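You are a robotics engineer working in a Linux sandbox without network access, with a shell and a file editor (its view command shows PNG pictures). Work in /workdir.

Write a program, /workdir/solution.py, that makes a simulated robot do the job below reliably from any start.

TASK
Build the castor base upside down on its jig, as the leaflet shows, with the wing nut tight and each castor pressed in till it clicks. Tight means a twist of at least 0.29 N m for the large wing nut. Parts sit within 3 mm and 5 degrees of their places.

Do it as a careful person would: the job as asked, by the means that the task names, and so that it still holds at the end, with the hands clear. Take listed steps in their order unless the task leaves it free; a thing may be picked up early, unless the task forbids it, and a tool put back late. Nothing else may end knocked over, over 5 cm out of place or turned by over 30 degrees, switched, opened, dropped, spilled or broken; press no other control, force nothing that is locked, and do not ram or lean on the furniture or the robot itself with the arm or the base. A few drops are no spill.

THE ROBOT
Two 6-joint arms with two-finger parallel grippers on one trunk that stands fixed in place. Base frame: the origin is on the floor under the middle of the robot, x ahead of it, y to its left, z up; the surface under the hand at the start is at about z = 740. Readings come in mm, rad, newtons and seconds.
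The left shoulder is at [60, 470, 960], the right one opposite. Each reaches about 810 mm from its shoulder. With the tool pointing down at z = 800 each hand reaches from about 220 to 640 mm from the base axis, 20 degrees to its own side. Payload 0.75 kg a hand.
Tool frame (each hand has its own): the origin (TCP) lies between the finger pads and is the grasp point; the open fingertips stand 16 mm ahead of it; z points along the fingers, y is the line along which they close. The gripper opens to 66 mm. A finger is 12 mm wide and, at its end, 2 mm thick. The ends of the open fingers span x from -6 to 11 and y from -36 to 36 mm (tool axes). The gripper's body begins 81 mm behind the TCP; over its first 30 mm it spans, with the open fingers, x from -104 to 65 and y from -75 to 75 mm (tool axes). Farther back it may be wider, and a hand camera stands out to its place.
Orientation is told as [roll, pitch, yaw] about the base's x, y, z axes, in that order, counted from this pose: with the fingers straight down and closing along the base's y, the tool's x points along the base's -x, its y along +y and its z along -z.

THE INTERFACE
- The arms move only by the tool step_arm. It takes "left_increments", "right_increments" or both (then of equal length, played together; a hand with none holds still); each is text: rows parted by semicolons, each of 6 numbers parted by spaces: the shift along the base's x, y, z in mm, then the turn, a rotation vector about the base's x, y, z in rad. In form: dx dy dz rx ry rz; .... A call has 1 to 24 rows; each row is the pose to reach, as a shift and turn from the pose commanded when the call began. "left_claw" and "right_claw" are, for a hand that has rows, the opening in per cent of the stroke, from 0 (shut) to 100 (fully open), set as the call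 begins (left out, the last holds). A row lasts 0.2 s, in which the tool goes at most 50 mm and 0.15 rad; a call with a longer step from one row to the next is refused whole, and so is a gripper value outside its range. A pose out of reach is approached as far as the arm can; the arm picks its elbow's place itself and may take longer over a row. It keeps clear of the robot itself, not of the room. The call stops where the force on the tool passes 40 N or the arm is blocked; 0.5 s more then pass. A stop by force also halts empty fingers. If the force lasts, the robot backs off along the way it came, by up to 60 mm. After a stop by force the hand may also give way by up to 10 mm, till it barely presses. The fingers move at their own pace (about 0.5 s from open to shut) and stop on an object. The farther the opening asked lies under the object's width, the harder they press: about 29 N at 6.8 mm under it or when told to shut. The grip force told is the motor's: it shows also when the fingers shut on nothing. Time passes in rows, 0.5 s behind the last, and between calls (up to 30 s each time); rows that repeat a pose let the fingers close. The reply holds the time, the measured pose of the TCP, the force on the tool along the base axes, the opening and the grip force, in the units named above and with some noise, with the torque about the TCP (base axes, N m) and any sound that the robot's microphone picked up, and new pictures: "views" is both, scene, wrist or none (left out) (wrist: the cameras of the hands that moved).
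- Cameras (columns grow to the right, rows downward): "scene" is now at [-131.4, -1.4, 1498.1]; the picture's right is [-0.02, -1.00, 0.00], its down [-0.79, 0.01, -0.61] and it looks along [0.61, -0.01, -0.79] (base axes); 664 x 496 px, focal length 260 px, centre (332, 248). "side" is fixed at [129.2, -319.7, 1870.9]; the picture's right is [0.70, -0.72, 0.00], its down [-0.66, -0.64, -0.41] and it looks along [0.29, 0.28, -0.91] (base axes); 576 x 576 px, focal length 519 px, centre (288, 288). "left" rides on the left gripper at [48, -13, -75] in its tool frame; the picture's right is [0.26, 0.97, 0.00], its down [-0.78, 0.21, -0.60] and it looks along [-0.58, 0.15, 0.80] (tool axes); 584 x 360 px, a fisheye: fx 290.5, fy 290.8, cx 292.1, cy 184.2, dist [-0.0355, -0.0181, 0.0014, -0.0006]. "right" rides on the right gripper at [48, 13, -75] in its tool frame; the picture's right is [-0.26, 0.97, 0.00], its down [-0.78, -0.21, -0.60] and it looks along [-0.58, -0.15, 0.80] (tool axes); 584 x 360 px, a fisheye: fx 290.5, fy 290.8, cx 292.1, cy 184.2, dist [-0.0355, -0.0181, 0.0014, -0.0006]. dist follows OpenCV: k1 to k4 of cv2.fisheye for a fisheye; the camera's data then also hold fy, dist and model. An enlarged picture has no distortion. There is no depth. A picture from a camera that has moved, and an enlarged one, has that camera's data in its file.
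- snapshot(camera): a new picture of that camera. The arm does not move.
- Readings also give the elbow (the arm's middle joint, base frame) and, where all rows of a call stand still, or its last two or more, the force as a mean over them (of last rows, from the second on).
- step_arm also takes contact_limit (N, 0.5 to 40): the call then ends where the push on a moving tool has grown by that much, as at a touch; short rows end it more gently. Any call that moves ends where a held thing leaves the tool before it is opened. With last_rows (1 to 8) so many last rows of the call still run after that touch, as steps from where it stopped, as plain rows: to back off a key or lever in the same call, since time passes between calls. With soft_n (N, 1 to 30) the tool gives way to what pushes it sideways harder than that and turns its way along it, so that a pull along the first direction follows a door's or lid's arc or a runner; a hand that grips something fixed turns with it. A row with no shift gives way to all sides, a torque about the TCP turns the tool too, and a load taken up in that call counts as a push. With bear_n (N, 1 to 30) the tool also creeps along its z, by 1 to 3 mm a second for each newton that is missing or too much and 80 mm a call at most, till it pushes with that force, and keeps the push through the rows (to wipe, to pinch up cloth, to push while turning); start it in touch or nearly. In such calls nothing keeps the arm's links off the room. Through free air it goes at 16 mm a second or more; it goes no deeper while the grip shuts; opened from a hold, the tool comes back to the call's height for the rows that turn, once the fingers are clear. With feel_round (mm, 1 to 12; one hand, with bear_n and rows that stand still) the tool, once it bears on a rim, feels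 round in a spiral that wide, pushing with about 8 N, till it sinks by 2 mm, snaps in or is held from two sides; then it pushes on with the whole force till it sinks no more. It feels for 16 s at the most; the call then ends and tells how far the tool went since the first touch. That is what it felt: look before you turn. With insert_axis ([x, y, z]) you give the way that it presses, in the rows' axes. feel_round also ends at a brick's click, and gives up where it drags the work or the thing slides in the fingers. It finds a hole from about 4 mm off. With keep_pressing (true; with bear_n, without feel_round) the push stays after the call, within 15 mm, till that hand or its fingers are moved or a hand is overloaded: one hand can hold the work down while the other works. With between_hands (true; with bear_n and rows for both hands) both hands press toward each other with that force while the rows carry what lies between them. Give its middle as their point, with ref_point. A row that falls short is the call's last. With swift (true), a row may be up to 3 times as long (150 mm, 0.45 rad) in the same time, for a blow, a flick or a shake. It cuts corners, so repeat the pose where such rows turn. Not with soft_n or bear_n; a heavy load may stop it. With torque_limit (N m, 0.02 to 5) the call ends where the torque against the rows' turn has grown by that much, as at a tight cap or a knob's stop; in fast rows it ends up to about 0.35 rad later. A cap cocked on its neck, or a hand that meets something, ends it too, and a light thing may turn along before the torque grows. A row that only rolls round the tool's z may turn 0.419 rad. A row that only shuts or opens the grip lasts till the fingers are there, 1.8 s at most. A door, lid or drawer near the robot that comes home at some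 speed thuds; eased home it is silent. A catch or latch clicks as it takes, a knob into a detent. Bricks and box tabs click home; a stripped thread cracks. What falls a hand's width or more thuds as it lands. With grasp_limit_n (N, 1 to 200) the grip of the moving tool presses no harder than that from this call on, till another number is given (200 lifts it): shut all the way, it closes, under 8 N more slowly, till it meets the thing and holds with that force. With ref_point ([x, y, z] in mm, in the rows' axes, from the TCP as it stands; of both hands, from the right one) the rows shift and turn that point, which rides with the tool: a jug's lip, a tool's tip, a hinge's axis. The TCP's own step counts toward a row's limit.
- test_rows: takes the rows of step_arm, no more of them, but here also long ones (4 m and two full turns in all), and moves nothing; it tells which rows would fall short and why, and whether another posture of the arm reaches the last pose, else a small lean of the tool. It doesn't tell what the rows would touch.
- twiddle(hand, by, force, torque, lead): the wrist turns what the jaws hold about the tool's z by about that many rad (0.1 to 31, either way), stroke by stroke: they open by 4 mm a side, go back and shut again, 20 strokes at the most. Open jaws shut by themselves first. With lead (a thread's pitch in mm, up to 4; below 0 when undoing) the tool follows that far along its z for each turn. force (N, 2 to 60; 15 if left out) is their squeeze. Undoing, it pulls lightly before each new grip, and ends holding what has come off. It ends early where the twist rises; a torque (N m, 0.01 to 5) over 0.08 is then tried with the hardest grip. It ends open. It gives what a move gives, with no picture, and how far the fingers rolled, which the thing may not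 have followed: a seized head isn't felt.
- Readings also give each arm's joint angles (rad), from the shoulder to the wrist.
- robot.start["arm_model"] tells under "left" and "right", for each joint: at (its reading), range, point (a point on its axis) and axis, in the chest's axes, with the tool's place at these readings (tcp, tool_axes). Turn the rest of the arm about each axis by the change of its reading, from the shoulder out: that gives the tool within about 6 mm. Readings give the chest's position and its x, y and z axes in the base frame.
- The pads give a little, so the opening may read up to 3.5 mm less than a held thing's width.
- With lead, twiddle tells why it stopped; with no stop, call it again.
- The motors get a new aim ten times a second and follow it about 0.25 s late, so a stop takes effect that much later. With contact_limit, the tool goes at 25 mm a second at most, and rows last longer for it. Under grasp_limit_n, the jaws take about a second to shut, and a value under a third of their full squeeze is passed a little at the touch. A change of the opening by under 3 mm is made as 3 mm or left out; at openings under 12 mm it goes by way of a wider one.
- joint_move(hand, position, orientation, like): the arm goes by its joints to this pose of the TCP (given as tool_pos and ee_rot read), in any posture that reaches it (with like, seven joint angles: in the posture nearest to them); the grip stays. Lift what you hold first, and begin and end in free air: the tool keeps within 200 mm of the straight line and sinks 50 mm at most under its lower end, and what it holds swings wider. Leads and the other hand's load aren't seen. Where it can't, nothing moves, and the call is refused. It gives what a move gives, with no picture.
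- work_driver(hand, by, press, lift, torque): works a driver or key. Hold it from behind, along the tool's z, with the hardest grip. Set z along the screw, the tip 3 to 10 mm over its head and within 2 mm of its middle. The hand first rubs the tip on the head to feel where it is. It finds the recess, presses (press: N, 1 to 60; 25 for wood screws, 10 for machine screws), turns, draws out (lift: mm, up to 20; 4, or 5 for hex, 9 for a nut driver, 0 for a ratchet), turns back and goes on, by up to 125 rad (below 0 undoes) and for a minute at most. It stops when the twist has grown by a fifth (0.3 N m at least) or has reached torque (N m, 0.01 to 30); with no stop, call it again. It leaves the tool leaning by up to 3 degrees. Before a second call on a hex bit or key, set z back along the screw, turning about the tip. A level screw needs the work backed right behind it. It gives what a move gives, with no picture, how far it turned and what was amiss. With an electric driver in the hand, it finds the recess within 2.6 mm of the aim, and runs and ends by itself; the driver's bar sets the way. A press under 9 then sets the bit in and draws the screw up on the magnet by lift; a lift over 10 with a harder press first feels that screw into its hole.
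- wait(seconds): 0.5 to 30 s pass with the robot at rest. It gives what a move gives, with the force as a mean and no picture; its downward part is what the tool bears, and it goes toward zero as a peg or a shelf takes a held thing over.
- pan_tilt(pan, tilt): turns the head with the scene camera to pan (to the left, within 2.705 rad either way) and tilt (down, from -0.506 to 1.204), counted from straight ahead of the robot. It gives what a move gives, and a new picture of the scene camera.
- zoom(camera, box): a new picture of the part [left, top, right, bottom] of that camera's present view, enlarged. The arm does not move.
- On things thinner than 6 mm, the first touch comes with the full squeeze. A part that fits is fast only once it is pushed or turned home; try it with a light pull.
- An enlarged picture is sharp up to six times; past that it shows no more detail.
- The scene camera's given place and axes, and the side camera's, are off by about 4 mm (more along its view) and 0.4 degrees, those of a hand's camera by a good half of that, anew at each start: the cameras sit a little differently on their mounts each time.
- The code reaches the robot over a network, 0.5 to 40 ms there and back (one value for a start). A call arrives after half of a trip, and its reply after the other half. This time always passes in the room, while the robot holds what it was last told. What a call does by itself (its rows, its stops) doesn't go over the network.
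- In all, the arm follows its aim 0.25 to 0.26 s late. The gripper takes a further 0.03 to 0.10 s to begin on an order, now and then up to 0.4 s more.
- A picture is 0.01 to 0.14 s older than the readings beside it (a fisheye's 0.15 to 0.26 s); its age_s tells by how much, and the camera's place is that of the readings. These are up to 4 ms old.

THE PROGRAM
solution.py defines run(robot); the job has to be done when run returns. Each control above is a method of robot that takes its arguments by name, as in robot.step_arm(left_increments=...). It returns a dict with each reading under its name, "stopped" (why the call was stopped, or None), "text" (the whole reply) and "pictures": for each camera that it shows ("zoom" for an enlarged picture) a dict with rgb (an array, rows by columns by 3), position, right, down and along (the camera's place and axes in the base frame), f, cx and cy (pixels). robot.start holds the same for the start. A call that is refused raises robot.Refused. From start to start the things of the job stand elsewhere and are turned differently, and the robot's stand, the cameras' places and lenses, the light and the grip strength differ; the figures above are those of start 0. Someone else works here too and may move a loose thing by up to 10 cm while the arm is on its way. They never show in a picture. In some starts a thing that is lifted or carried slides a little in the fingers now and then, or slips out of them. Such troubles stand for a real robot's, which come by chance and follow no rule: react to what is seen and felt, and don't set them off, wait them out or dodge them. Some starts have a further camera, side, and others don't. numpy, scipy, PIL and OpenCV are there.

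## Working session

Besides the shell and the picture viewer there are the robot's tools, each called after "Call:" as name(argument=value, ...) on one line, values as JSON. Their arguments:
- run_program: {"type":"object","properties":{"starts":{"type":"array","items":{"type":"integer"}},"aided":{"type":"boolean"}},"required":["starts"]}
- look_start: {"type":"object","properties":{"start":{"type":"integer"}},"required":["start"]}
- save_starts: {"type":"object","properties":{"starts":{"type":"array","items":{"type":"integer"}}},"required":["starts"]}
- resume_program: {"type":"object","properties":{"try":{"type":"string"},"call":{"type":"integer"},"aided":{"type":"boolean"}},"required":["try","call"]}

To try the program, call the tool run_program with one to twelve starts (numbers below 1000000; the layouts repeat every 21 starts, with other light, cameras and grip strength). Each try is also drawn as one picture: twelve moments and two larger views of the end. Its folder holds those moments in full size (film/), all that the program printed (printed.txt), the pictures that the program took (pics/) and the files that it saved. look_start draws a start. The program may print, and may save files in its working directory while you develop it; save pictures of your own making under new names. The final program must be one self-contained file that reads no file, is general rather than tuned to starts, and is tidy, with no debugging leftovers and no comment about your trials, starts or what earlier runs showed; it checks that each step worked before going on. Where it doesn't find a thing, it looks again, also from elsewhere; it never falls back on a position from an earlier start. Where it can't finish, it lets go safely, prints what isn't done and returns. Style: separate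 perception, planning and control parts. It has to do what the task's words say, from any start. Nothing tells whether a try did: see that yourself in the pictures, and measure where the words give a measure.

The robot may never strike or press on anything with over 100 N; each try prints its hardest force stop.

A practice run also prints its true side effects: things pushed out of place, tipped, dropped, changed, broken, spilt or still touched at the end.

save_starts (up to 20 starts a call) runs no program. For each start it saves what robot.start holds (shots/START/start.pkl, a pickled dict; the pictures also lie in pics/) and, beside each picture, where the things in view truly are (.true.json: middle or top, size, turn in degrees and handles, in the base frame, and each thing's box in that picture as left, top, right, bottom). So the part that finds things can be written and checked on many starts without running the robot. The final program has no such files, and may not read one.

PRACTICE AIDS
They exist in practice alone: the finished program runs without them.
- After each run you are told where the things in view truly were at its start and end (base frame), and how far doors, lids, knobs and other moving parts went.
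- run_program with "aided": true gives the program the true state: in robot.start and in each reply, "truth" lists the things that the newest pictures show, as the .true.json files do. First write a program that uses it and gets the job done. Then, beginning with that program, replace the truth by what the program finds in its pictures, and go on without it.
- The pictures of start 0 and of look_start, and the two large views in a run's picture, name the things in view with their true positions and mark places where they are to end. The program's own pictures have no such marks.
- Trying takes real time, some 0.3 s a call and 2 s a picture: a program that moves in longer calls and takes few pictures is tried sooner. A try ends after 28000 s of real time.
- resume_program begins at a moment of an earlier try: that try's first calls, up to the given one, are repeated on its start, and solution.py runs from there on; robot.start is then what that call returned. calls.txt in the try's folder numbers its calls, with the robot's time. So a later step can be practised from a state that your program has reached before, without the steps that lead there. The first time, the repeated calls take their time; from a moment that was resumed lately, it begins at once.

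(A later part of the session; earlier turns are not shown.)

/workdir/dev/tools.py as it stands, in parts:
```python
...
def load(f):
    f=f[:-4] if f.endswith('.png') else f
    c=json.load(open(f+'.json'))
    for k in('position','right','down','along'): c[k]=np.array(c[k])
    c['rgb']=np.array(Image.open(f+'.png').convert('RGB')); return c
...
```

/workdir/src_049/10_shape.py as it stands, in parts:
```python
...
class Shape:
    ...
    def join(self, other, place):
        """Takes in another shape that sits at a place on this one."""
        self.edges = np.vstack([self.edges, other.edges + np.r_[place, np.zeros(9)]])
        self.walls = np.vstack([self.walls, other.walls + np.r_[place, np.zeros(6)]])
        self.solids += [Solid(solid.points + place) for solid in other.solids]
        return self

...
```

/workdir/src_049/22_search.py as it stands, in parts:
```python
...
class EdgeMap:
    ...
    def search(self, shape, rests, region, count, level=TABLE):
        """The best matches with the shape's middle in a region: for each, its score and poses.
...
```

```bash
cd /workdir && cat src/40_arm.py src/90_job.py
```

```text
# ======================================================================================
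# Control
# ======================================================================================

class Trouble(Exception):
    """A step that did not go as planned."""


class Stopped(Trouble):
    """A move that the robot ended early."""


class Mislaid(Trouble):
    """A part that is not where it was thought to be."""

    def __init__(self, body):
        super().__init__(f"the {body.shape.name} is not where it was")
        self.body = body


class Replan(Trouble):
    """A step that has to be planned anew from what a closer look has shown."""


FAULTS = (Trouble, ValueError, IndexError, cv2.error)      # the others: sums that fail on an odd picture or pose


class Arm:
    """One arm: where it truly is, and how its soft joints are brought where they should be."""

    PLAY = np.array([0.05, 0.15, 0.35, 0.1, 0.15, 0.12]) * DEG      # of the joints' friction
    GIVE = np.array([0, 2, 1, 3, 2, 0]) * 1e-3 * DEG                # sag for each mm of lever
    STALL = 4.2 * DEG           # the lag of a shoulder that is too weak to rise
    STROKE = 66.0

    def __init__(self, rig, side):
        self.rig, self.side = rig, side
        start = rig.robot.start
        self.chain = Chain(start["arm_model"][side], start["chest position"])
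        self.read(start)
        self.lens = View(start["pictures"][side])
        self.mount = inverse(self.chain.reading(self.q)) @ self.lens.told
        self.load = None
        self.bias = np.zeros(6)                     # where the joints rest, beyond their sag
        self.aim = self.q - self.sag(self.q)        # the joint angles that were last commanded
        self.synced = False                         # whether those are known, not just guessed

    def read(self, reply):
        side = self.side
        axes = Rotation.from_euler("xyz", reply[side + "_ee_rot"]).as_matrix() @ DOWN
        coarse = np.array(reply[side + "_joint angles"])[Chain.JOINTS]
        fine = self.chain.angles(frame(axes, reply[side + "_tool_pos"]))
        self.q = fine if abs(fine - coarse).max() < 0.02 else coarse
        self.opening = reply[side + "_grip_width"]

    @property
    def pose(self):
        return self.chain.forward(self.q)

    @property
    def mass(self):
        return GRIPS[self.load.shape].mass if self.load else 0.0

    @property
    def reserve(self):
        return self.chain.reserve(self.q, self.mass)

    def points(self, *openings):
        """Points all over the hand and its load, in the tool's frame."""
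        points = hand_points(self.chain, self.opening, *openings)
        return np.r_[points, self.load.cloud] if self.load else points

    def sag(self, q):
        return self.bias - self.chain.jacobian(q)[2] * (self.GIVE + GRAVITY * self.mass / Chain.STIFFNESS)

    def play(self, q):
        """By how much each joint trails its aim. The shoulder's friction grows with its burden."""
        return self.PLAY * [1, 1 + abs(self.chain.burden(q, self.mass)) / 2, 1, 1, 1, 1]

    def send(self, aims, opening=None):
        """Commands a row for each set of joint angles."""
        options = {} if opening is None else {self.side + "_claw": float(min(100 * opening / self.STROKE, 100))}
        for first in range(0, len(aims), 24):
            chunk, origin = np.clip(aims[first:first + 24], *self.chain.stops), self.chain.reading(self.aim)
            rows = [difference(self.chain.reading(aim), origin) for aim in chunk]
            options[self.side + "_increments"] = "; ".join(
                " ".join(f"{value:.5f}" for value in row) for row in rows)
            reply = self.rig.call("step_arm", **options)
            if reply["stopped"] or "out of reach" in reply["text"]:
                self.lose_aim()
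                raise Stopped(f"the {self.side} arm stopped: {reply['stopped'] or 'out of reach'}")
            self.aim = chunk[-1]

    def lose_aim(self):
        """Takes up from the readings, after the robot has changed the commanded pose itself."""
        self.aim, self.synced = self.q - self.sag(self.q), False

    def sync(self, q=None):
        """Commands a pose outright, in free air, so that the steps from it are known again."""
        q = self.q if q is None else q
        aim = q - self.sag(q) + self.bias
        pose = self.chain.reading(aim)
        angles = Rotation.from_matrix(pose[:3, :3] @ DOWN).as_euler("xyz")
        reply = self.rig.call("joint_move", hand=self.side, position=pose[:3, 3].tolist(),
                              orientation=angles.tolist(), like=np.insert(aim, 2, 0).tolist())
        self.aim, self.bias, self.synced = aim, np.zeros(6), True
        if reply["stopped"] or abs(self.q - q).max() > 0.1:
            self.lose_aim()

    def follow(self, path, opening=None, rest=0, free=True):
        """Takes the joints along a list of angles, leading each by what its friction holds back.

        rest is the number of rows to stand still after that; free says that the hand ends in
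        free air, where the way the joints trail tells how far they sag.
        """
        aims, play = [self.aim], self.play(self.q)
        held, way = self.q.copy(), np.zeros(6)
        lead = np.clip(self.aim - self.q + self.sag(self.q), -play, play)
        for goal in path:
            way, play = np.where(abs(goal - held) > 0.04 * DEG, np.sign(goal - held), 0), self.play(goal)
            held, lead = np.where(way, goal, held), np.where(way, way * play, lead * 0.5)
            aims += self.rows_between(aims[-1], goal - self.sag(goal) + lead)
        self.send(aims[1:] + aims[-1:] * rest, opening)
        lag = self.q - self.aim
        if lag[1] + lag[2] / 2 > self.STALL and self.reserve < 1.5:
            self.chain.strength -= max(self.reserve + 0.1, 0)
            self.sync()
        elif free:
            trailing = self.sag(self.q) - lag
            expected = np.where(way, way * play, np.clip(trailing, -play, play))
            step = np.clip((expected - trailing) * 0.55, -0.4 * DEG, 0.4 * DEG)
            self.bias = np.clip(self.bias + step, -2 * DEG, 2 * DEG)

    def rows_between(self, old, new):
        """Aims from old to new, so many that no row is too long. A burdened shoulder rises slowly."""
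        rate = max(0.012, (self.chain.reserve(np.array([old, new]), self.mass).min() - 0.3) / 20)
        count = max(1, math.ceil((old - new)[1] / rate))
        while True:
            aims = np.linspace(old, new, count + 1)
            poses = self.chain.reading(aims)
            steps = np.array([difference(a, b) for a, b in zip(poses[1:], poses)])
            excess = max(np.linalg.norm(steps[:, :3], axis=1).max() / 48,
                         np.linalg.norm(steps[:, 3:], axis=1).max() / 0.145,
                         abs(new - old).max() / count / 0.25)
            if excess <= 1:
                return list(aims[1:])
            count = max(count + 1, int(count * excess))

    def line(self, goal, pace=30.0, **options):
        """Takes the tool straight to a pose, by pace in each row."""
        start = self.pose
        step = difference(goal, start)
        count = max(1, math.ceil(max(norm(step[:3]) / pace, norm(step[3:]) / 0.11)))
        self.trace([blend(start, goal, (k + 1) / count) for k in range(count)], **options)

    def trace(self, poses, **options):
        """Takes the tool through some poses that lie close together."""
        path = [self.q]
        for pose in poses:
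            path.append(self.chain.toward(pose, path[-1], self.mass))
            miss = difference(pose, self.chain.forward(path[-1]))
            if norm(miss[:3]) > 4 or norm(miss[3:]) > 12 * DEG or abs(path[-1] - path[-2]).max() > 1.5:
                raise Trouble(f"a move of the {self.side} arm is out of reach")
        self.follow(path[1:], **options)

    def settle(self, goal, across=0.6, along=1.5, lean=0.6 * DEG, tries=5, point=(0, 0, 0)):
        """Nudges the joints till a point of the tool is at its place in the goal."""
        lean *= 4 if self.reserve < 0 else 1
        for count in range(tries + 1):
            miss = apply(goal, point) - apply(self.pose, point)
            if (norm(miss[:2]) < across and abs(miss[2]) < along
                    and norm(difference(goal, self.pose)[3:]) < lean):
                return True
            if count < tries:
                self.follow([self.q + self.nudge(goal, point, across, along, lean)])
        return False

    def nudge(self, goal, point, across, along, lean):
        """The joints' step toward a goal, leaving alone those that need not move."""
        pose, jacobian = self.pose, self.chain.jacobian(self.q)
        jacobian[:3] += np.cross(jacobian[3:].T, pose[:3, :3] @ point).T
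        miss = np.r_[apply(goal, point) - apply(pose, point), difference(goal, pose)[3:]]
        scale = 1 / np.array([across, across, along, lean, lean, lean])
        jacobian, miss = jacobian * scale[:, None], miss * scale
        jitter = np.linalg.norm(jacobian * (self.play(self.q) * 0.25 + 0.025 * DEG), axis=0) ** 2
        best, least, weak = np.zeros(6), math.inf, self.reserve < 0
        for moving in map(np.array, itertools.product((False, True), repeat=6)):
            if moving.any():
                step = np.zeros(6)
                step[moving] = np.linalg.lstsq(jacobian[:, moving], miss, rcond=None)[0]
                cost = norm(jacobian @ step - miss) ** 2 + jitter[moving].sum() * 0.3
                if cost < least and abs(step).max() < 0.3 and not (weak and step[1] < 0):
                    best, least = step, cost
        return best

    def catch_up(self, goal):
        """Shifts the aim by what the tool lacks to a pose, against a steady push or sag."""
        lack = self.chain.toward(goal, self.q, self.mass) - self.q
        self.send(self.rows_between(self.aim, self.aim + lack.clip(-3 * DEG, 3 * DEG)))

    def press(self, goal, point, force):
        """Aims so far beyond a pose that a point of the tool, held up there, bears straight down."""
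        q = self.chain.solve(goal)
        jacobian = self.chain.jacobian(q)
        torques = -force * (jacobian[2] + np.cross(jacobian[3:].T, goal[:3, :3] @ point)[:, 2]) / 1000
        flex, play = torques / Chain.STIFFNESS, self.play(q)
        aim = q - self.sag(q) + flex + np.clip(flex, -play, play)
        self.send([*np.linspace(self.aim, aim, 4)[1:], aim])

    def relax(self):
        """Stops bearing on what the hand touches."""
        self.follow([self.q], free=False)

    def roll(self, angle, opening=None, pause=0):
        """Rolls the hand to an angle about the tool's z, after a pause of so many rows for the fingers."""
        aim = np.r_[self.aim[:5], angle * self.chain.signs[5]]
        aims = np.linspace(self.aim, aim, 2 + int(abs(aim - self.aim)[5] / 0.4))[1:]
        self.send([self.aim] * pause + list(aims), opening)

    @property
    def rolled(self):
        """The roll that was commanded, and the one that was reached."""
        return self.aim[5] * self.chain.signs[5], self.q[5] * self.chain.signs[5]

    def grip(self, opening):
        self.send([self.aim] * 2, opening)

    def unload(self):
        """Lets go of the load where it is."""
        load, self.load = self.load, None
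        self.relax()
        self.grip(load.opening)

    def fingers(self):
        """The fingers as bodies in the tool's frame."""
        return [Body(shift(0, side * self.opening / 2, 0), shape=FINGERS[side]) for side in (1, -1)]

    def pixels(self, tool, points):
        """Where some points lie in the wide picture of the hand's camera, with the tool at a pose."""
        local = apply(inverse(tool @ self.mount), points)
        return unit(local[..., :2]) * np.arccos(unit(local)[..., 2:]) * self.lens.f * 0.985 + self.lens.centre

    def margin(self, tool, point):
        """How many pixels inside that picture a point lies."""
        pixel = self.pixels(tool, point)
        return min(*pixel, *(self.lens.size - pixel))

    def picture(self, points=None):
        """An enlarged picture from the hand's camera that takes in some points, or the fingers."""
        camera, box = self.pose @ self.mount, np.array([[92.0, 0.0], [492.0, 360.0]])
        if points is not None:
            pixels, size = self.pixels(self.pose, points), self.lens.size
            middle = (pixels.min(0) + pixels.max(0)) / 2
            half = np.minimum(np.maximum(np.ptp(pixels, axis=0) / 2, 55), [200, size[1] / 2])
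            middle = np.clip(middle, half, size - half)
            box = np.array([middle - half, middle + half])
        reply = self.rig.call("zoom", camera=self.side, box=box.ravel().round(1).tolist())
        view = View(reply["pictures"]["zoom"], Body(camera))
        view.covers = [(b.shape, inverse(self.mount) @ b.pose, True) for b in self.fingers()]
        return view


class Rig:
    """The robot: both arms and the head."""

    def __init__(self, robot):
        self.robot, self.head, self.snaps = robot, None, 0
        self.arms = [Arm(self, "left"), Arm(self, "right")]

    def call(self, control, **arguments):
        try:
            reply = getattr(self.robot, control)(**arguments)
        except self.robot.Refused as refusal:
            raise Trouble(f"{control} was refused: {refusal}") from refusal
        if "left_tool_pos" in reply:
            self.snaps += str(reply.get("heard")).count("snap")
            for arm in self.arms:
                arm.read(reply)
        return reply

    def turn_head(self, pan, tilt):
        self.head = View(self.call("pan_tilt", pan=pan, tilt=tilt)["pictures"]["scene"])

    def head_view(self):
        """One sharp picture of all the work top, out of enlarged parts of the head's."""
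        pixels = self.head.project([*itertools.product((220, 900), (-760, 620), [TABLE]), (970, 0, TABLE + 270)])
        low, high = np.maximum(pixels.min(0), 0), np.minimum(pixels.max(0), self.head.size)
        tile = self.head.size / min(6, 1500 / self.head.f)
        firsts = map(np.linspace, low, high - tile, np.ceil((high - low) / tile).astype(int))
        boxes = [np.r_[first, first + tile].tolist() for first in map(np.array, itertools.product(*firsts))]
        return View(stitch([self.call("zoom", camera="scene", box=box)["pictures"]["zoom"] for box in boxes]))


# ======================================================================================
# The job
# ======================================================================================

class Job:
    """Works through the leaflet, one checked step at a time."""

    STEPS, TROUBLES = 120, 20       # after so many the job is given up

    def __init__(self, rig, gaze):
        """Finds the hub, with the head at a pan and tilt, and sets the arms' reckoning by it."""
        self.rig = rig
        for arm in rig.arms:
            arm.sync()
            arm.follow([arm.chain.solve(park_pose(arm.chain))], arm.STROKE)
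        rig.turn_head(*gaze)
        hub = find_hub(rig.head_view())
        if hub is None:
            raise Trouble("the hub on its jig is not to be seen")
        self.worker = Worker(rig, Scene(hub))
        self.worker.calibrate()
        self.scene, self.planner = self.worker.scene, self.worker.planner
        self.scene.start()
        self.surveyed = None        # the stage in which the head last looked over the work top
        self.steps = self.troubles = self.searches = 0
        self.returns = 0            # the pushes so far to turn the hub back as it stood
        self.examined = []          # the parts in a seat that have had their close look
        self.upset = False

    def run(self):
        while self.steps < self.STEPS and self.troubles < self.TROUBLES:
            self.steps += 1
            try:
                if not self.step():
                    return
            except Replan:
                continue
            except Mislaid as mislaid:
                self.planner.hints.append(mislaid.body.centre)
                self.surveyed = None
            except FAULTS as trouble:
                print(f"Trying again: {trouble}.")
                self.troubles, self.upset, self.surveyed = self.troubles + 1, True, None

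    def step(self):
        """Does the next thing that is to be done; tells whether there was any."""
        scene, worker = self.scene, self.worker
        shape = scene.next_shape()
        stage = {BUSH: "bushes", CASTOR: "castors", None: "end"}.get(shape, "base")
        if self.upset:
            worker.recover()
            self.upset = False
        elif (NUT, 0) in scene.fitted and not scene.tight and self.surveyed:
            worker.tighten()
        elif self.surveyed != stage:
            worker.survey()
            self.surveyed = stage
        elif shape is not None:
            return self.fit_one(shape)
        elif abs(scene.turned) > 2.5 * DEG and self.returns < 8:
            self.returns += 1
            self.turn_hub(-scene.turned)
        else:
            worker.park()
            return False
        return True

    def fit_one(self, shape):
        """Takes a step toward fitting one part of a kind; tells whether there is hope of finding one."""
        scene, planner = self.scene, self.planner
        bodies = self.find(shape)
        if not bodies:
            scene.phantoms, self.surveyed, self.searches = [], None, self.searches + 1
            return self.searches < 3
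        sitting = [body for body in scene.riders() if body.shape is shape]
        unexamined = [body for body in sitting if body not in self.examined]
        blocking = scene.in_the_way() if shape is LEG else scene.riders()
        others = [body for body in blocking if body not in bodies]
        bodies = [body for body in bodies if body not in sitting] or bodies
        if sitting and (move := planner.fitting_move(sitting)):
            self.surveyed = None        # taking it out may disturb what lies under it
            self.worker.carry_out(move)
        elif unexamined:
            self.examined.append(unexamined[0])
            self.worker.examine(unexamined[0])
        elif others:
            self.clear(others[0])
        elif angle := planner.hub_turn(bodies):
            self.turn_hub(angle)
        else:
            bodies = [body for body in bodies if body in blocking] or bodies
            move = planner.fitting_move(bodies) or planner.freeing_move(bodies) or self.uncover(bodies)
            self.carry_out(move, bodies)
        return True

    def uncover(self, bodies):
        """Turns the legs out of the way to one of some parts; gives a move that takes it, or None."""
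        choice = self.planner.freeing_turn(bodies)
        if choice is None:
            return None
        body, angle = choice
        self.worker.turn_hub(angle)
        return self.planner.fitting_move([body]) or self.planner.clearing_move(body)

    def find(self, shape):
        """The loose parts of a kind. If none is known, the hands' cameras search the work top."""
        for point in self.planner.search_points():
            if any(body.shape is shape for body in self.scene.loose):
                break
            self.worker.inspect(point, shape)
        return [body for body in self.scene.loose if body.shape is shape]

    def turn_hub(self, angle):
        blocking = [body for body in self.scene.in_the_way() if body not in self.scene.riders()]
        if blocking:
            self.clear(blocking[0])
        else:
            self.worker.turn_hub(angle)

    def clear(self, body):
        self.carry_out(self.planner.clearing_move(body) or self.planner.freeing_move([body]), [body])

    def carry_out(self, move, bodies):
        """Makes a move. If there is none for some parts, they are to be found and measured anew."""
        if move is None:
            for body in bodies:
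                self.scene.forget(body)
                self.planner.hints.append(body.centre)
            raise Trouble(f"no way was found to take the {bodies[0].shape.name}")
        self.worker.carry_out(move)

    def undone(self):
        """What is still to do, in words."""
        counts = {shape.name: len(self.scene.empty(shape)) for shape in FITTINGS}
        return ([f"{count} x {name} not fitted" for name, count in counts.items() if count]
                + ["wing nut not tight"] * (not self.scene.tight))

    def stand_down(self):
        """Leaves the hands empty and clear of the work."""
        for attempt in range(4):
            with contextlib.suppress(*FAULTS):
                for arm in self.rig.arms:
                    if arm.load and attempt >= 2:
                        self.worker.put_back(arm)
                self.worker.recover()
                self.worker.park()
                return


def begin(rig):
    """The job, ready for its first step, or None. Each further attempt looks from another side."""
    for gaze in ((0.0, 0.85), (0.12, 0.78), (-0.12, 0.92)):
        try:
            return Job(rig, gaze)
        except FAULTS as trouble:
            print(f"Looking again: {trouble}.")
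    return None


def run(robot):
    job = begin(Rig(robot))
    if job is None:
        print("Not done: nothing is built, since the hub's place could not be measured.")
        return
    job.run()
    job.stand_down()
    print("Not done: " + "; ".join(job.undone()) + "." if job.undone() else "The castor base is built.")
```

```bash
cd /workdir && python3 - <<'E'
import json,glob,re
import numpy as np
calls=[l.split() for l in open('runs/051_start110/calls.txt')]
T={int(c[0]):float(c[1]) for c in calls}
fs=sorted(glob.glob('runs/051_start110/pics/*.json'),key=lambda f:int(re.search(r'/(\d+)_',f).group(1)))
print(json.load(open(fs[5])))
for f in fs:
    n=int(re.search(r'/(\d+)_',f).group(1))
    d=json.load(open(f))
    p=d.get('position') or d.get('pos')
    print(n,T.get(n),np.round(p).astype(int).tolist() if p else None, end=' | ')
E
```

```text
{'position': [506.1, -77.5, 853.8], 'right': [-0.7982, 0.5334, 0.28], 'down': [0.2593, -0.1154, 0.9588], 'along': [0.5438, 0.8379, -0.0462], 'f': 328.2, 'cx': 327.7, 'cy': 304.1, 'age_s': 0.231}
51 55.9 [419, 127, 931] | 51 55.9 [-128, 0, 1503] | 51 55.9 [429, 89, 902] | 51 55.9 [354, -70, 955] | 51 55.9 [-128, 0, 1503] | 51 55.9 [506, -78, 854] | 51 55.9 [-128, 0, 1503] | 51 55.9 [315, -53, 911] | 51 55.9 [691, 403, 921] | 51 55.9 [-128, 0, 1503] | 51 55.9 [-128, 0, 1503] | 51 55.9 [-128, 0, 1503] | 51 55.9 [-128, 0, 1503] | 51 55.9 [496, 381, 896] | 51 55.9 [-128, 0, 1503] | 51 55.9 [-128, 0, 1503] | 51 55.9 [472, 332, 900] | 51 55.9 [493, -165, 908] | 51 55.9 [-128, 0, 1503] | 51 55.9 [-128, 0, 1503] | 51 55.9 [485, 60, 896] | 51 55.9 [276, 298, 1008] | 51 55.9 [600, -395, 881] | 51 55.9 [277, -139, 908] | 51 55.9 [436, 24, 940] | 51 55.9 [306, -60, 916] | 51 55.9 [349, -119, 899] | 51 55.9 [384, -38, 879] | 51 55.9 [287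, 13, 848] | 51 55.9 [-128, 0, 1503] | 51 55.9 [-128, 0, 1503] | 51 55.9 [424, 141, 911] | 51 55.9 [-128, 0, 1503] | 51 55.9 [451, -68, 927] | 51 55.9 [558, -427, 894] | 51 55.9 [433, 142, 910] | 51 55.9 [398, 102, 914] | 51 55.9 [-128, 0, 1503] | 51 55.9 [558, -99, 947] | 51 55.9 [486, 63, 893] | 51 55.9 [258, 34, 879] | 51 55.9 [234, 40, 869] | 51 55.9 [379, -30, 876] | 51 55.9 [-128, 0, 1503] | 51 55.9 [380, -18, 859] | 51 55.9 [-128, 0, 1503] | 51 55.9 [-128, 0, 1503] | 51 55.9 [457, -498, 914] | 51 55.9 [561, -468, 894] | 51 55.9 [-128, 0, 1503] | 51 55.9 [384, -38, 864] | 51 55.9 [356, -132, 920] | 51 55.9 [399, 108, 915] | 51 55.9 [353, 198, 896] | 51 55.9 [341, 273, 1093] | 51 55.9 [590, -203, 869] | 51 55.9 [-128, 0, 1503] | 51 55.9 [-128, 0, 1503] | 51 55.9 [425, -134, 946] | 51 55.9 [448, -67, 936] | 51 55.9 [390, -61, 888] | 51 55.9 [-128, 0, 1503] | 51 55.9 [-128, 0, 1503] | 51 55.9 [293, -32, 926] | 51 55.9 [342, 262, 895] | 51 55.9 [454, 120, 901] | 51 55.9 [-128, 0, 1503] | 51 55.9 [457, 120, 907] | 51 55.9 [560, -587, 915] | 51 55.9 [-128, 0, 1503] | 51 55.9 [486, 62, 891] | 51 55.9 [632, 310, 888] | 51 55.9 [-128, 0, 1503] | 51 55.9 [483, 59, 919] | 51 55.9 [-128, 0, 1503] | 51 55.9 [576, -159, 943] | 51 55.9 [400, -57, 866] | 51 55.9 [-128, 0, 1503] | 51 55.9 [315, -54, 897] | 51 55.9 [450, -85, 985] | 51 55.9 [456, 119, 905] | 51 55.9 [413, 109, 923] | 51 55.9 [-128, 0, 1503] | 51 55.9 [506, -73, 881] | 51 55.9 [-128, 0, 1503] | 51 55.9 [-128, 0, 1503] | 51 55.9 [412, -122, 892] | 51 55.9 [458, 120, 899] | 51 55.9 [-132, 5, 1498] | 51 55.9 [420, -483, 895] | 51 55.9 [479, -35, 893] | 51 55.9 [487, 62, 893] | 51 55.9 [316, -418, 933] | 51 55.9 [406, 118, 914] | 51 55.9 [569, -250, 913] | 51 55.9 [-128, 0, 1503] | 51 55.9 [-128, 0, 1503] | 51 55.9 [470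, -617, 881] | 51 55.9 [451, 292, 889] | 51 55.9 [-128, 0, 1503] | 51 55.9 [347, -546, 934] | 51 55.9 [454, 120, 902] | 51 55.9 [-128, 0, 1503] | 51 55.9 [-128, 0, 1503] | 51 55.9 [319, -183, 911] | 51 55.9 [-128, 0, 1503] | 51 55.9 [379, -18, 872] | 51 55.9 [-128, 0, 1503] | 51 55.9 [435, 97, 904] | 51 55.9 [-128, 0, 1503] | 51 55.9 [-128, 0, 1503] | 51 55.9 [-128, 0, 1503] | 51 55.9 [434, 98, 901] | 51 55.9 [-128, 0, 1503] | 51 55.9 [-128, 0, 1503] | 51 55.9 [461, -501, 912] | 51 55.9 [568, -250, 911] | 51 55.9 [-128, 0, 1503] | 51 55.9 [354, 97, 958] | 51 55.9 [-128, 0, 1503] | 51 55.9 [-128, 0, 1503] | 51 55.9 [456, -173, 954] | 51 55.9 [-128, 0, 1503] | 51 55.9 [-128, 0, 1503] | 51 55.9 [-128, 0, 1503] | 51 55.9 [306, 3, 900] | 51 55.9 [-128, 0, 1503] | 51 55.9 [344, 83, 930] | 51 55.9 [438, 138, 920] | 51 55.9 [412, -122, 904] | 51 55.9 [563, -251, 911] | 51 55.9 [491, -136, 868] | 51 55.9 [507, -315, 916] | 51 55.9 [-128, 0, 1503] | 51 55.9 [-128, 0, 1503] | 51 55.9 [-128, 0, 1503] | 51 55.9 [389, 25, 953] | 51 55.9 [305, -61, 954] | 51 55.9 [571, -250, 912] | 51 55.9 [451, 204, 956] | 51 55.9 [-128, 0, 1503] | 51 55.9 [348, -119, 913] | 51 55.9 [418, 114, 924] | 51 55.9 [494, -166, 894] | 51 55.9 [485, 62, 892] | 51 55.9 [457, 119, 893] | 51 55.9 [-128, 0, 1503] | 51 55.9 [414, -84, 894] | 51 55.9 [494, -166, 907] | 51 55.9 [-128, 0, 1503] | 51 55.9 [442, 138, 925] | 51 55.9 [557, -248, 896] | 51 55.9 [-128, 0, 1503] | 51 55.9 [365, -9, 883] | 51 55.9 [-128, 0, 1503] | 51 55.9 [-128, 0, 1503] | 51 55.9 [479, -35, 893] | 51 55.9 [-128, 0, 1503] | 51 55.9 [316, -56, 920] | 51 55.9 [-128, 0, 1503] | 51 55.9 [455, 119, 901] | 51 55.9 [486, 63, 893] | 51 55.9 [480, -36, 885] | 51 55.9 [573, -226, 890] | 51 55.9 [493, -166, 917] | 51 55.9 [-128, 0, 1503] | 51 55.9 [387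, -48, 883] | 51 55.9 [589, -203, 882] | 51 55.9 [480, -36, 887] | 51 55.9 [344, -130, 956] | 51 55.9 [306, -56, 912] | 51 55.9 [478, -35, 896] | 51 55.9 [-128, 0, 1503] | 51 55.9 [-128, 0, 1503] | 51 55.9 [309, -1, 891] | 51 55.9 [-128, 0, 1503] | 51 55.9 [413, -338, 924] | 51 55.9 [-128, 0, 1503] | 51 55.9 [464, -341, 866] | 51 55.9 [389, 5, 946] | 51 55.9 [505, -76, 867] | 51 55.9 [-128, 0, 1503] | 51 55.9 [529, -146, 946] | 51 55.9 [410, 105, 921] | 51 55.9 [458, 121, 897] | 51 55.9 [459, 272, 922] | 51 55.9 [-128, 0, 1503] | 51 55.9 [443, 108, 983] | 51 55.9 [-128, 0, 1503] | 51 55.9 [-128, 0, 1503] | 51 55.9 [-128, 0, 1503] | 51 55.9 [478, -34, 902] | 51 55.9 [309, -2, 876] | 51 55.9 [480, -36, 882] | 51 55.9 [-128, 0, 1503] | 51 55.9 [-128, 0, 1503] | 51 55.9 [487, 62, 890] | 51 55.9 [380, -18, 872] | 51 55.9 [-128, 0, 1503] | 51 55.9 [557, -457, 859] | 51 55.9 [448, -585, 854] | 51 55.9 [-128, 0, 1503] | 51 55.9 [380, -388, 906] | 51 55.9 [417, -128, 912] | 51 55.9 [484, 62, 890] | 51 55.9 [485, 60, 895] | 51 55.9 [558, -358, 881] | 51 55.9 [487, 62, 892] | 51 55.9 [426, -492, 937] | 51 55.9 [456, 120, 904] | 51 55.9 [455, 122, 904] | 51 55.9 [399, -57, 867] | 51 55.9 [486, 61, 892] | 51 55.9 [432, 95, 890] | 51 55.9 [-128, 0, 1503] | 51 55.9 [-128, 0, 1503] | 51 55.9 [454, 120, 891] | 51 55.9 [506, -77, 866] | 51 55.9 [511, -249, 910] | 51 55.9 [430, 89, 890] | 51 55.9 [-128, 0, 1503] | 51 55.9 [267, -320, 1878] | 51 55.9 [481, -37, 876] | 51 55.9 [406, -73, 882] | 51 55.9 [435, 97, 892] | 51 55.9 [621, -366, 804] | 51 55.9 [-128, 0, 1503] | 51 55.9 [457, 122, 896] | 51 55.9 [355, 113, 930] | 51 55.9 [-128, 0, 1503] | 51 55.9 [455, -218, 851] | 51 55.9 [-128, 0, 1503] | 51 55.9 [-128, 0, 1503] | 51 55.9 [-128, 0, 1503] | 51 55.9 [474, -164, 948] | 51 55.9 [-128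, 0, 1503] | 51 55.9 [-128, 0, 1503] | 51 55.9 [529, 180, 949] | 51 55.9 [399, -58, 855] | 51 55.9 [421, 441, 898] | 51 55.9 [432, 95, 902] | 51 55.9 [287, 12, 862] | 51 55.9 [505, -76, 867] | 51 55.9 [297, -60, 1116] | 51 55.9 [423, 139, 911] | 
```

```bash
cd /workdir && python3 - <<'E'
import json,glob,re,os
import numpy as np
calls=[l.split() for l in open('runs/051_start110/calls.txt')]
T={int(c[0]):float(c[1]) for c in calls}
fs=sorted(glob.glob('runs/051_start110/pics/*.json'),key=lambda f:int(os.path.basename(f).split('_')[0]))
prev=None
out=[]
for f in fs:
    n=int(os.path.basename(f).split('_')[0])
    d=json.load(open(f))
    p=np.round(d['position']).astype(int).tolist()
    if p[2]>1400:
        if prev!='head': out.append(f'\nHEAD {n}@{T.get(n)}')
        prev='head'
    else:
        out.append(f'{n}@{T.get(n):.0f} {p}'); prev='h'
print(' | '.join(out))
E
```

```text
Traceback (most recent call last):
  File "<stdin>", line 16, in <module>
TypeError: unsupported format string passed to NoneType.__format__
```

```bash
cd /workdir && python3 - <<'E'
import json,glob,re,os
import numpy as np
calls=[l.split() for l in open('runs/051_start110/calls.txt')]
T={int(c[0]):float(c[1]) for c in calls}
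fs=sorted(glob.glob('runs/051_start110/pics/*.json'),key=lambda f:int(os.path.basename(f).split('_')[0]))
prev=None
out=[]
for f in fs:
    n=int(os.path.basename(f).split('_')[0])
    d=json.load(open(f))
    p=np.round(d['position']).astype(int).tolist()
    if p[2]>1400:
        if prev!='head': out.append(f'\nHEAD {n}@{T.get(n,0)}')
        prev='head'
    else:
        out.append(f'{n}@{T.get(n,0):.0f} {p}'); prev='h'
print(' | '.join(out))
E
```

```text
0@0 [341, 273, 1093] | 
HEAD 0@0 | 0@0 [297, -60, 1116] | 
HEAD 6@7.8 | 23@18 [443, 108, 983] | 25@21 [389, 25, 953] | 28@27 [529, 180, 949] | 30@31 [354, 97, 958] | 33@37 [451, 204, 956] | 40@48 [450, -85, 985] | 42@50 [529, -146, 946] | 45@56 [389, 5, 946] | 47@56 [456, -173, 954] | 50@56 [354, -70, 955] | 
HEAD 54@56.0 | 70@81 [496, 381, 896] | 81@91 [398, 102, 914] | 90@101 [429, 89, 902] | 92@103 [430, 89, 890] | 98@111 [410, 105, 921] | 109@123 [306, -60, 916] | 114@127 [421, 441, 898] | 125@134 [423, 139, 911] | 130@140 [454, 120, 901] | 136@152 [455, 119, 901] | 143@164 [454, 120, 902] | 145@168 [454, 120, 891] | 151@177 [438, 138, 920] | 164@178 [568, -250, 911] | 171@188 [353, 198, 896] | 173@191 [276, 298, 1008] | 
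HEAD 177@198.0 | 192@210 [342, 262, 895] | 204@230 [406, 118, 914] | 212@242 [434, 98, 901] | 215@244 [435, 97, 904] | 217@246 [435, 97, 892] | 223@256 [418, 114, 924] | 236@265 [571, -250, 912] | 243@276 [632, 310, 888] | 256@301 [399, 108, 915] | 264@308 [432, 95, 902] | 267@317 [432, 95, 890] | 272@321 [413, 109, 923] | 284@337 [511, -249, 910] | 291@347 [691, 403, 921] | 303@358 [451, 292, 889] | 310@365 [459, 272, 922] | 314@367 [472, 332, 900] | 325@374 [424, 141, 911] | 332@382 [455, 122, 904] | 334@391 [457, 122, 896] | 336@396 [458, 121, 897] | 338@397 [458, 120, 899] | 341@400 [433, 142, 910] | 349@416 [456, 120, 904] | 356@422 [456, 119, 905] | 362@426 [457, 120, 907] | 364@427 [457, 119, 893] | 369@430 [442, 138, 925] | 376@437 [621, -366, 804] | 391@455 [506, -73, 881] | 398@460 [505, -76, 867] | 404@464 [505, -76, 867] | 409@468 [506, -77, 866] | 411@471 [506, -78, 854] | 417@476 [491, -136, 868] | 421@480 [464, -341, 866] | 432@491 [478, -35, 896] | 440@497 [480, -36, 882] | 444@500 [480, -36, 885] | 446@506 [481, -37, 876] | 451@511 [451, -68, 927] | 455@518 [455, -218, 851] | 467@535 [478, -34, 902] | 474@546 [479, -35, 893] | 479@551 [479, -35, 893] | 481@556 [480, -36, 887] | 486@562 [448, -67, 936] | 490@569 [576, -159, 943] | 499@581 [483, 59, 919] | 507@592 [486, 63, 893] | 514@603 [485, 60, 896] | 522@614 [485, 62, 892] | 528@620 [485, 60, 895] | 537@629 [487, 62, 890] | 543@635 [487, 62, 893] | 551@642 [487, 62, 892] | 560@654 [486, 63, 893] | 566@664 [486, 61, 892] | 590@683 [486, 62, 891] | 606@698 [484, 62, 890] | 
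HEAD 614@707.1 | 629@717 [413, -338, 924] | 638@726 [316, -56, 920] | 642@732 [315, -53, 911] | 644@735 [315, -54, 897] | 649@740 [305, -61, 954] | 653@743 [277, -139, 908] | 664@754 [493, -166, 917] | 671@761 [494, -166, 907] | 677@770 [493, -165, 908] | 679@774 [494, -166, 894] | 684@778 [474, -164, 948] | 694@787 [569, -250, 913] | 699@792 [319, -183, 911] | 707@806 [356, -132, 920] | 713@814 [348, -119, 913] | 715@819 [349, -119, 899] | 720@824 [344, -130, 956] | 728@832 [563, -251, 911] | 732@838 [380, -388, 906] | 741@845 [417, -128, 912] | 745@853 [412, -122, 904] | 747@853 [412, -122, 892] | 752@854 [425, -134, 946] | 765@866 [344, 83, 930] | 772@876 [600, -395, 881] | 784@884 [306, 3, 900] | 789@889 [309, -1, 891] | 791@891 [309, -2, 876] | 796@901 [293, -32, 926] | 
HEAD 799@902.9 | 815@925 [507, -315, 916] | 827@942 [379, -30, 876] | 835@953 [400, -57, 866] | 838@956 [399, -57, 867] | 840@957 [399, -58, 855] | 847@966 [365, -9, 883] | 852@975 [347, -546, 934] | 862@982 [390, -61, 888] | 868@988 [384, -38, 879] | 870@991 [384, -38, 864] | 876@1002 [414, -84, 894] | 880@1010 [561, -468, 894] | 890@1025 [557, -457, 859] | 897@1034 [558, -427, 894] | 899@1036 [560, -587, 915] | 909@1046 [573, -226, 890] | 917@1056 [589, -203, 882] | 919@1058 [590, -203, 869] | 926@1064 [557, -248, 896] | 938@1083 [306, -56, 912] | 944@1097 [316, -418, 933] | 951@1103 [420, -483, 895] | 957@1110 [426, -492, 937] | 959@1112 [461, -501, 912] | 970@1132 [258, 34, 879] | 976@1136 [287, 12, 862] | 978@1137 [287, 13, 848] | 985@1142 [234, 40, 869] | 998@1155 [355, 113, 930] | 1004@1155 [558, -358, 881] | 1013@1171 [448, -585, 854] | 1019@1176 [470, -617, 881] | 1022@1183 [457, -498, 914] | 1031@1197 [387, -48, 883] | 1039@1203 [379, -18, 872] | 1042@1203 [380, -18, 872] | 1044@1203 [380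, -18, 859] | 1050@1214 [406, -73, 882] | 
HEAD 1053@1217.5 | 1077@1248 [436, 24, 940] | 
HEAD 1094@0 | 1117@0 [558, -99, 947] | 1131@0 [419, 127, 931]
```

```bash
cd /workdir && tail -75 runs/051_start110/calls.txt | tr '\n' ';'; echo; ls runs/051_start110/pics | grep png | sort -n | tail -42 | tr '\n' ' '; cat dev/t.py; cd /workdir; P=runs/051_start110/pics; python3 dev/t.py 2 640 $P/1050_zoom.png $P/1077_zoom.png $P/1117_zoom.png $P/1131_zoom.png
```

```text
1004 1155.1 s zoom;1005 1155.1 s zoom;1006 1155.2 s zoom;1007 1163.1 s step_arm;1008 1165.4 s step_arm;1009 1166.2 s joint_move;1010 1167.1 s step_arm;1011 1167.8 s step_arm;1012 1169.0 s step_arm;1013 1171.1 s step_arm;1014 1171.8 s step_arm;1015 1172.5 s step_arm;1016 1173.5 s step_arm;1017 1174.6 s step_arm;1018 1175.9 s step_arm;1019 1176.0 s zoom;1020 1181.4 s step_arm;1021 1182.4 s step_arm;1022 1183.1 s joint_move;1023 1188.1 s step_arm;1024 1188.8 s joint_move;1025 1189.7 s step_arm;1026 1190.5 s step_arm;1027 1191.7 s step_arm;1028 1194.6 s step_arm;1029 1195.6 s step_arm;1030 1196.3 s joint_move;1031 1197.0 s step_arm;1032 1198.2 s step_arm;1033 1202.3 s step_arm;1034 1203.0 s joint_move;1035 1203.1 s zoom;1036 1203.1 s zoom;1037 1203.2 s zoom;1038 1203.2 s zoom;1039 1203.2 s zoom;1040 1203.2 s zoom;1041 1203.3 s zoom;1042 1203.3 s zoom;1043 1203.4 s zoom;1044 1203.4 s zoom;1045 1203.5 s zoom;1046 1203.5 s zoom;1047 1211.0 s step_arm;1048 1211.8 s joint_move;1049 1212.8 s step_arm;1050 1213.5 s step_arm;1051 1214.8 s step_arm;1052 1216.8 s step_arm;1053 1217.5 s step_arm;1054 1218.2 s step_arm;1055 1219.2 s step_arm;1056 1220.4 s step_arm;1057 1221.7 s step_arm;1058 1221.7 s zoom;1059 1226.0 s step_arm;1060 1226.8 s joint_move;1061 1230.9 s step_arm;1062 1231.7 s joint_move;1063 1232.4 s step_arm;1064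 1233.1 s step_arm;1065 1234.2 s step_arm;1066 1235.2 s step_arm;1067 1235.9 s step_arm;1068 1236.8 s step_arm;1069 1237.8 s step_arm;1070 1238.9 s step_arm;1071 1240.9 s step_arm;1072 1240.9 s zoom;1073 1245.1 s step_arm;1074 1245.9 s joint_move;1075 1246.6 s step_arm;1076 1247.7 s step_arm;1077 1248.5 s step_arm;1078 1249.4 s step_arm;
959_zoom.png 970_zoom.png 976_zoom.png 978_zoom.png 985_zoom.png 998_zoom.png 1004_zoom.png 1013_zoom.png 1019_zoom.png 1022_zoom.png 1031_zoom.png 1039_zoom.png 1042_zoom.png 1044_zoom.png 1050_zoom.png 1053_zoom.png 1054_zoom.png 1055_zoom.png 1056_zoom.png 1057_zoom.png 1058_zoom.png 1059_zoom.png 1060_zoom.png 1061_zoom.png 1062_zoom.png 1063_zoom.png 1064_zoom.png 1077_zoom.png 1094_zoom.png 1095_zoom.png 1096_zoom.png 1097_zoom.png 1098_zoom.png 1099_zoom.png 1100_zoom.png 1101_zoom.png 1102_zoom.png 1103_zoom.png 1104_zoom.png 1105_zoom.png 1117_zoom.png 1131_zoom.png #!/usr/bin/env python3
# tile pictures: t.py cols size files...
import sys; sys.path.insert(0,'/workdir/dev')
from tools import *
n,s=int(sys.argv[1]),int(sys.argv[2]); ims=[]
for f in sys.argv[3:]:
    i=np.array(Image.open(f).convert('RGB')); i=cv2.resize(i,None,fx=s/max(i.shape),fy=s/max(i.shape),interpolation=cv2.INTER_AREA)
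    cv2.putText(i,os.path.basename(f)[:-4][:22],(3,13),0,.45,(255,255,0),1); ims.append(i)
tile(ims,n,'a.png')
```

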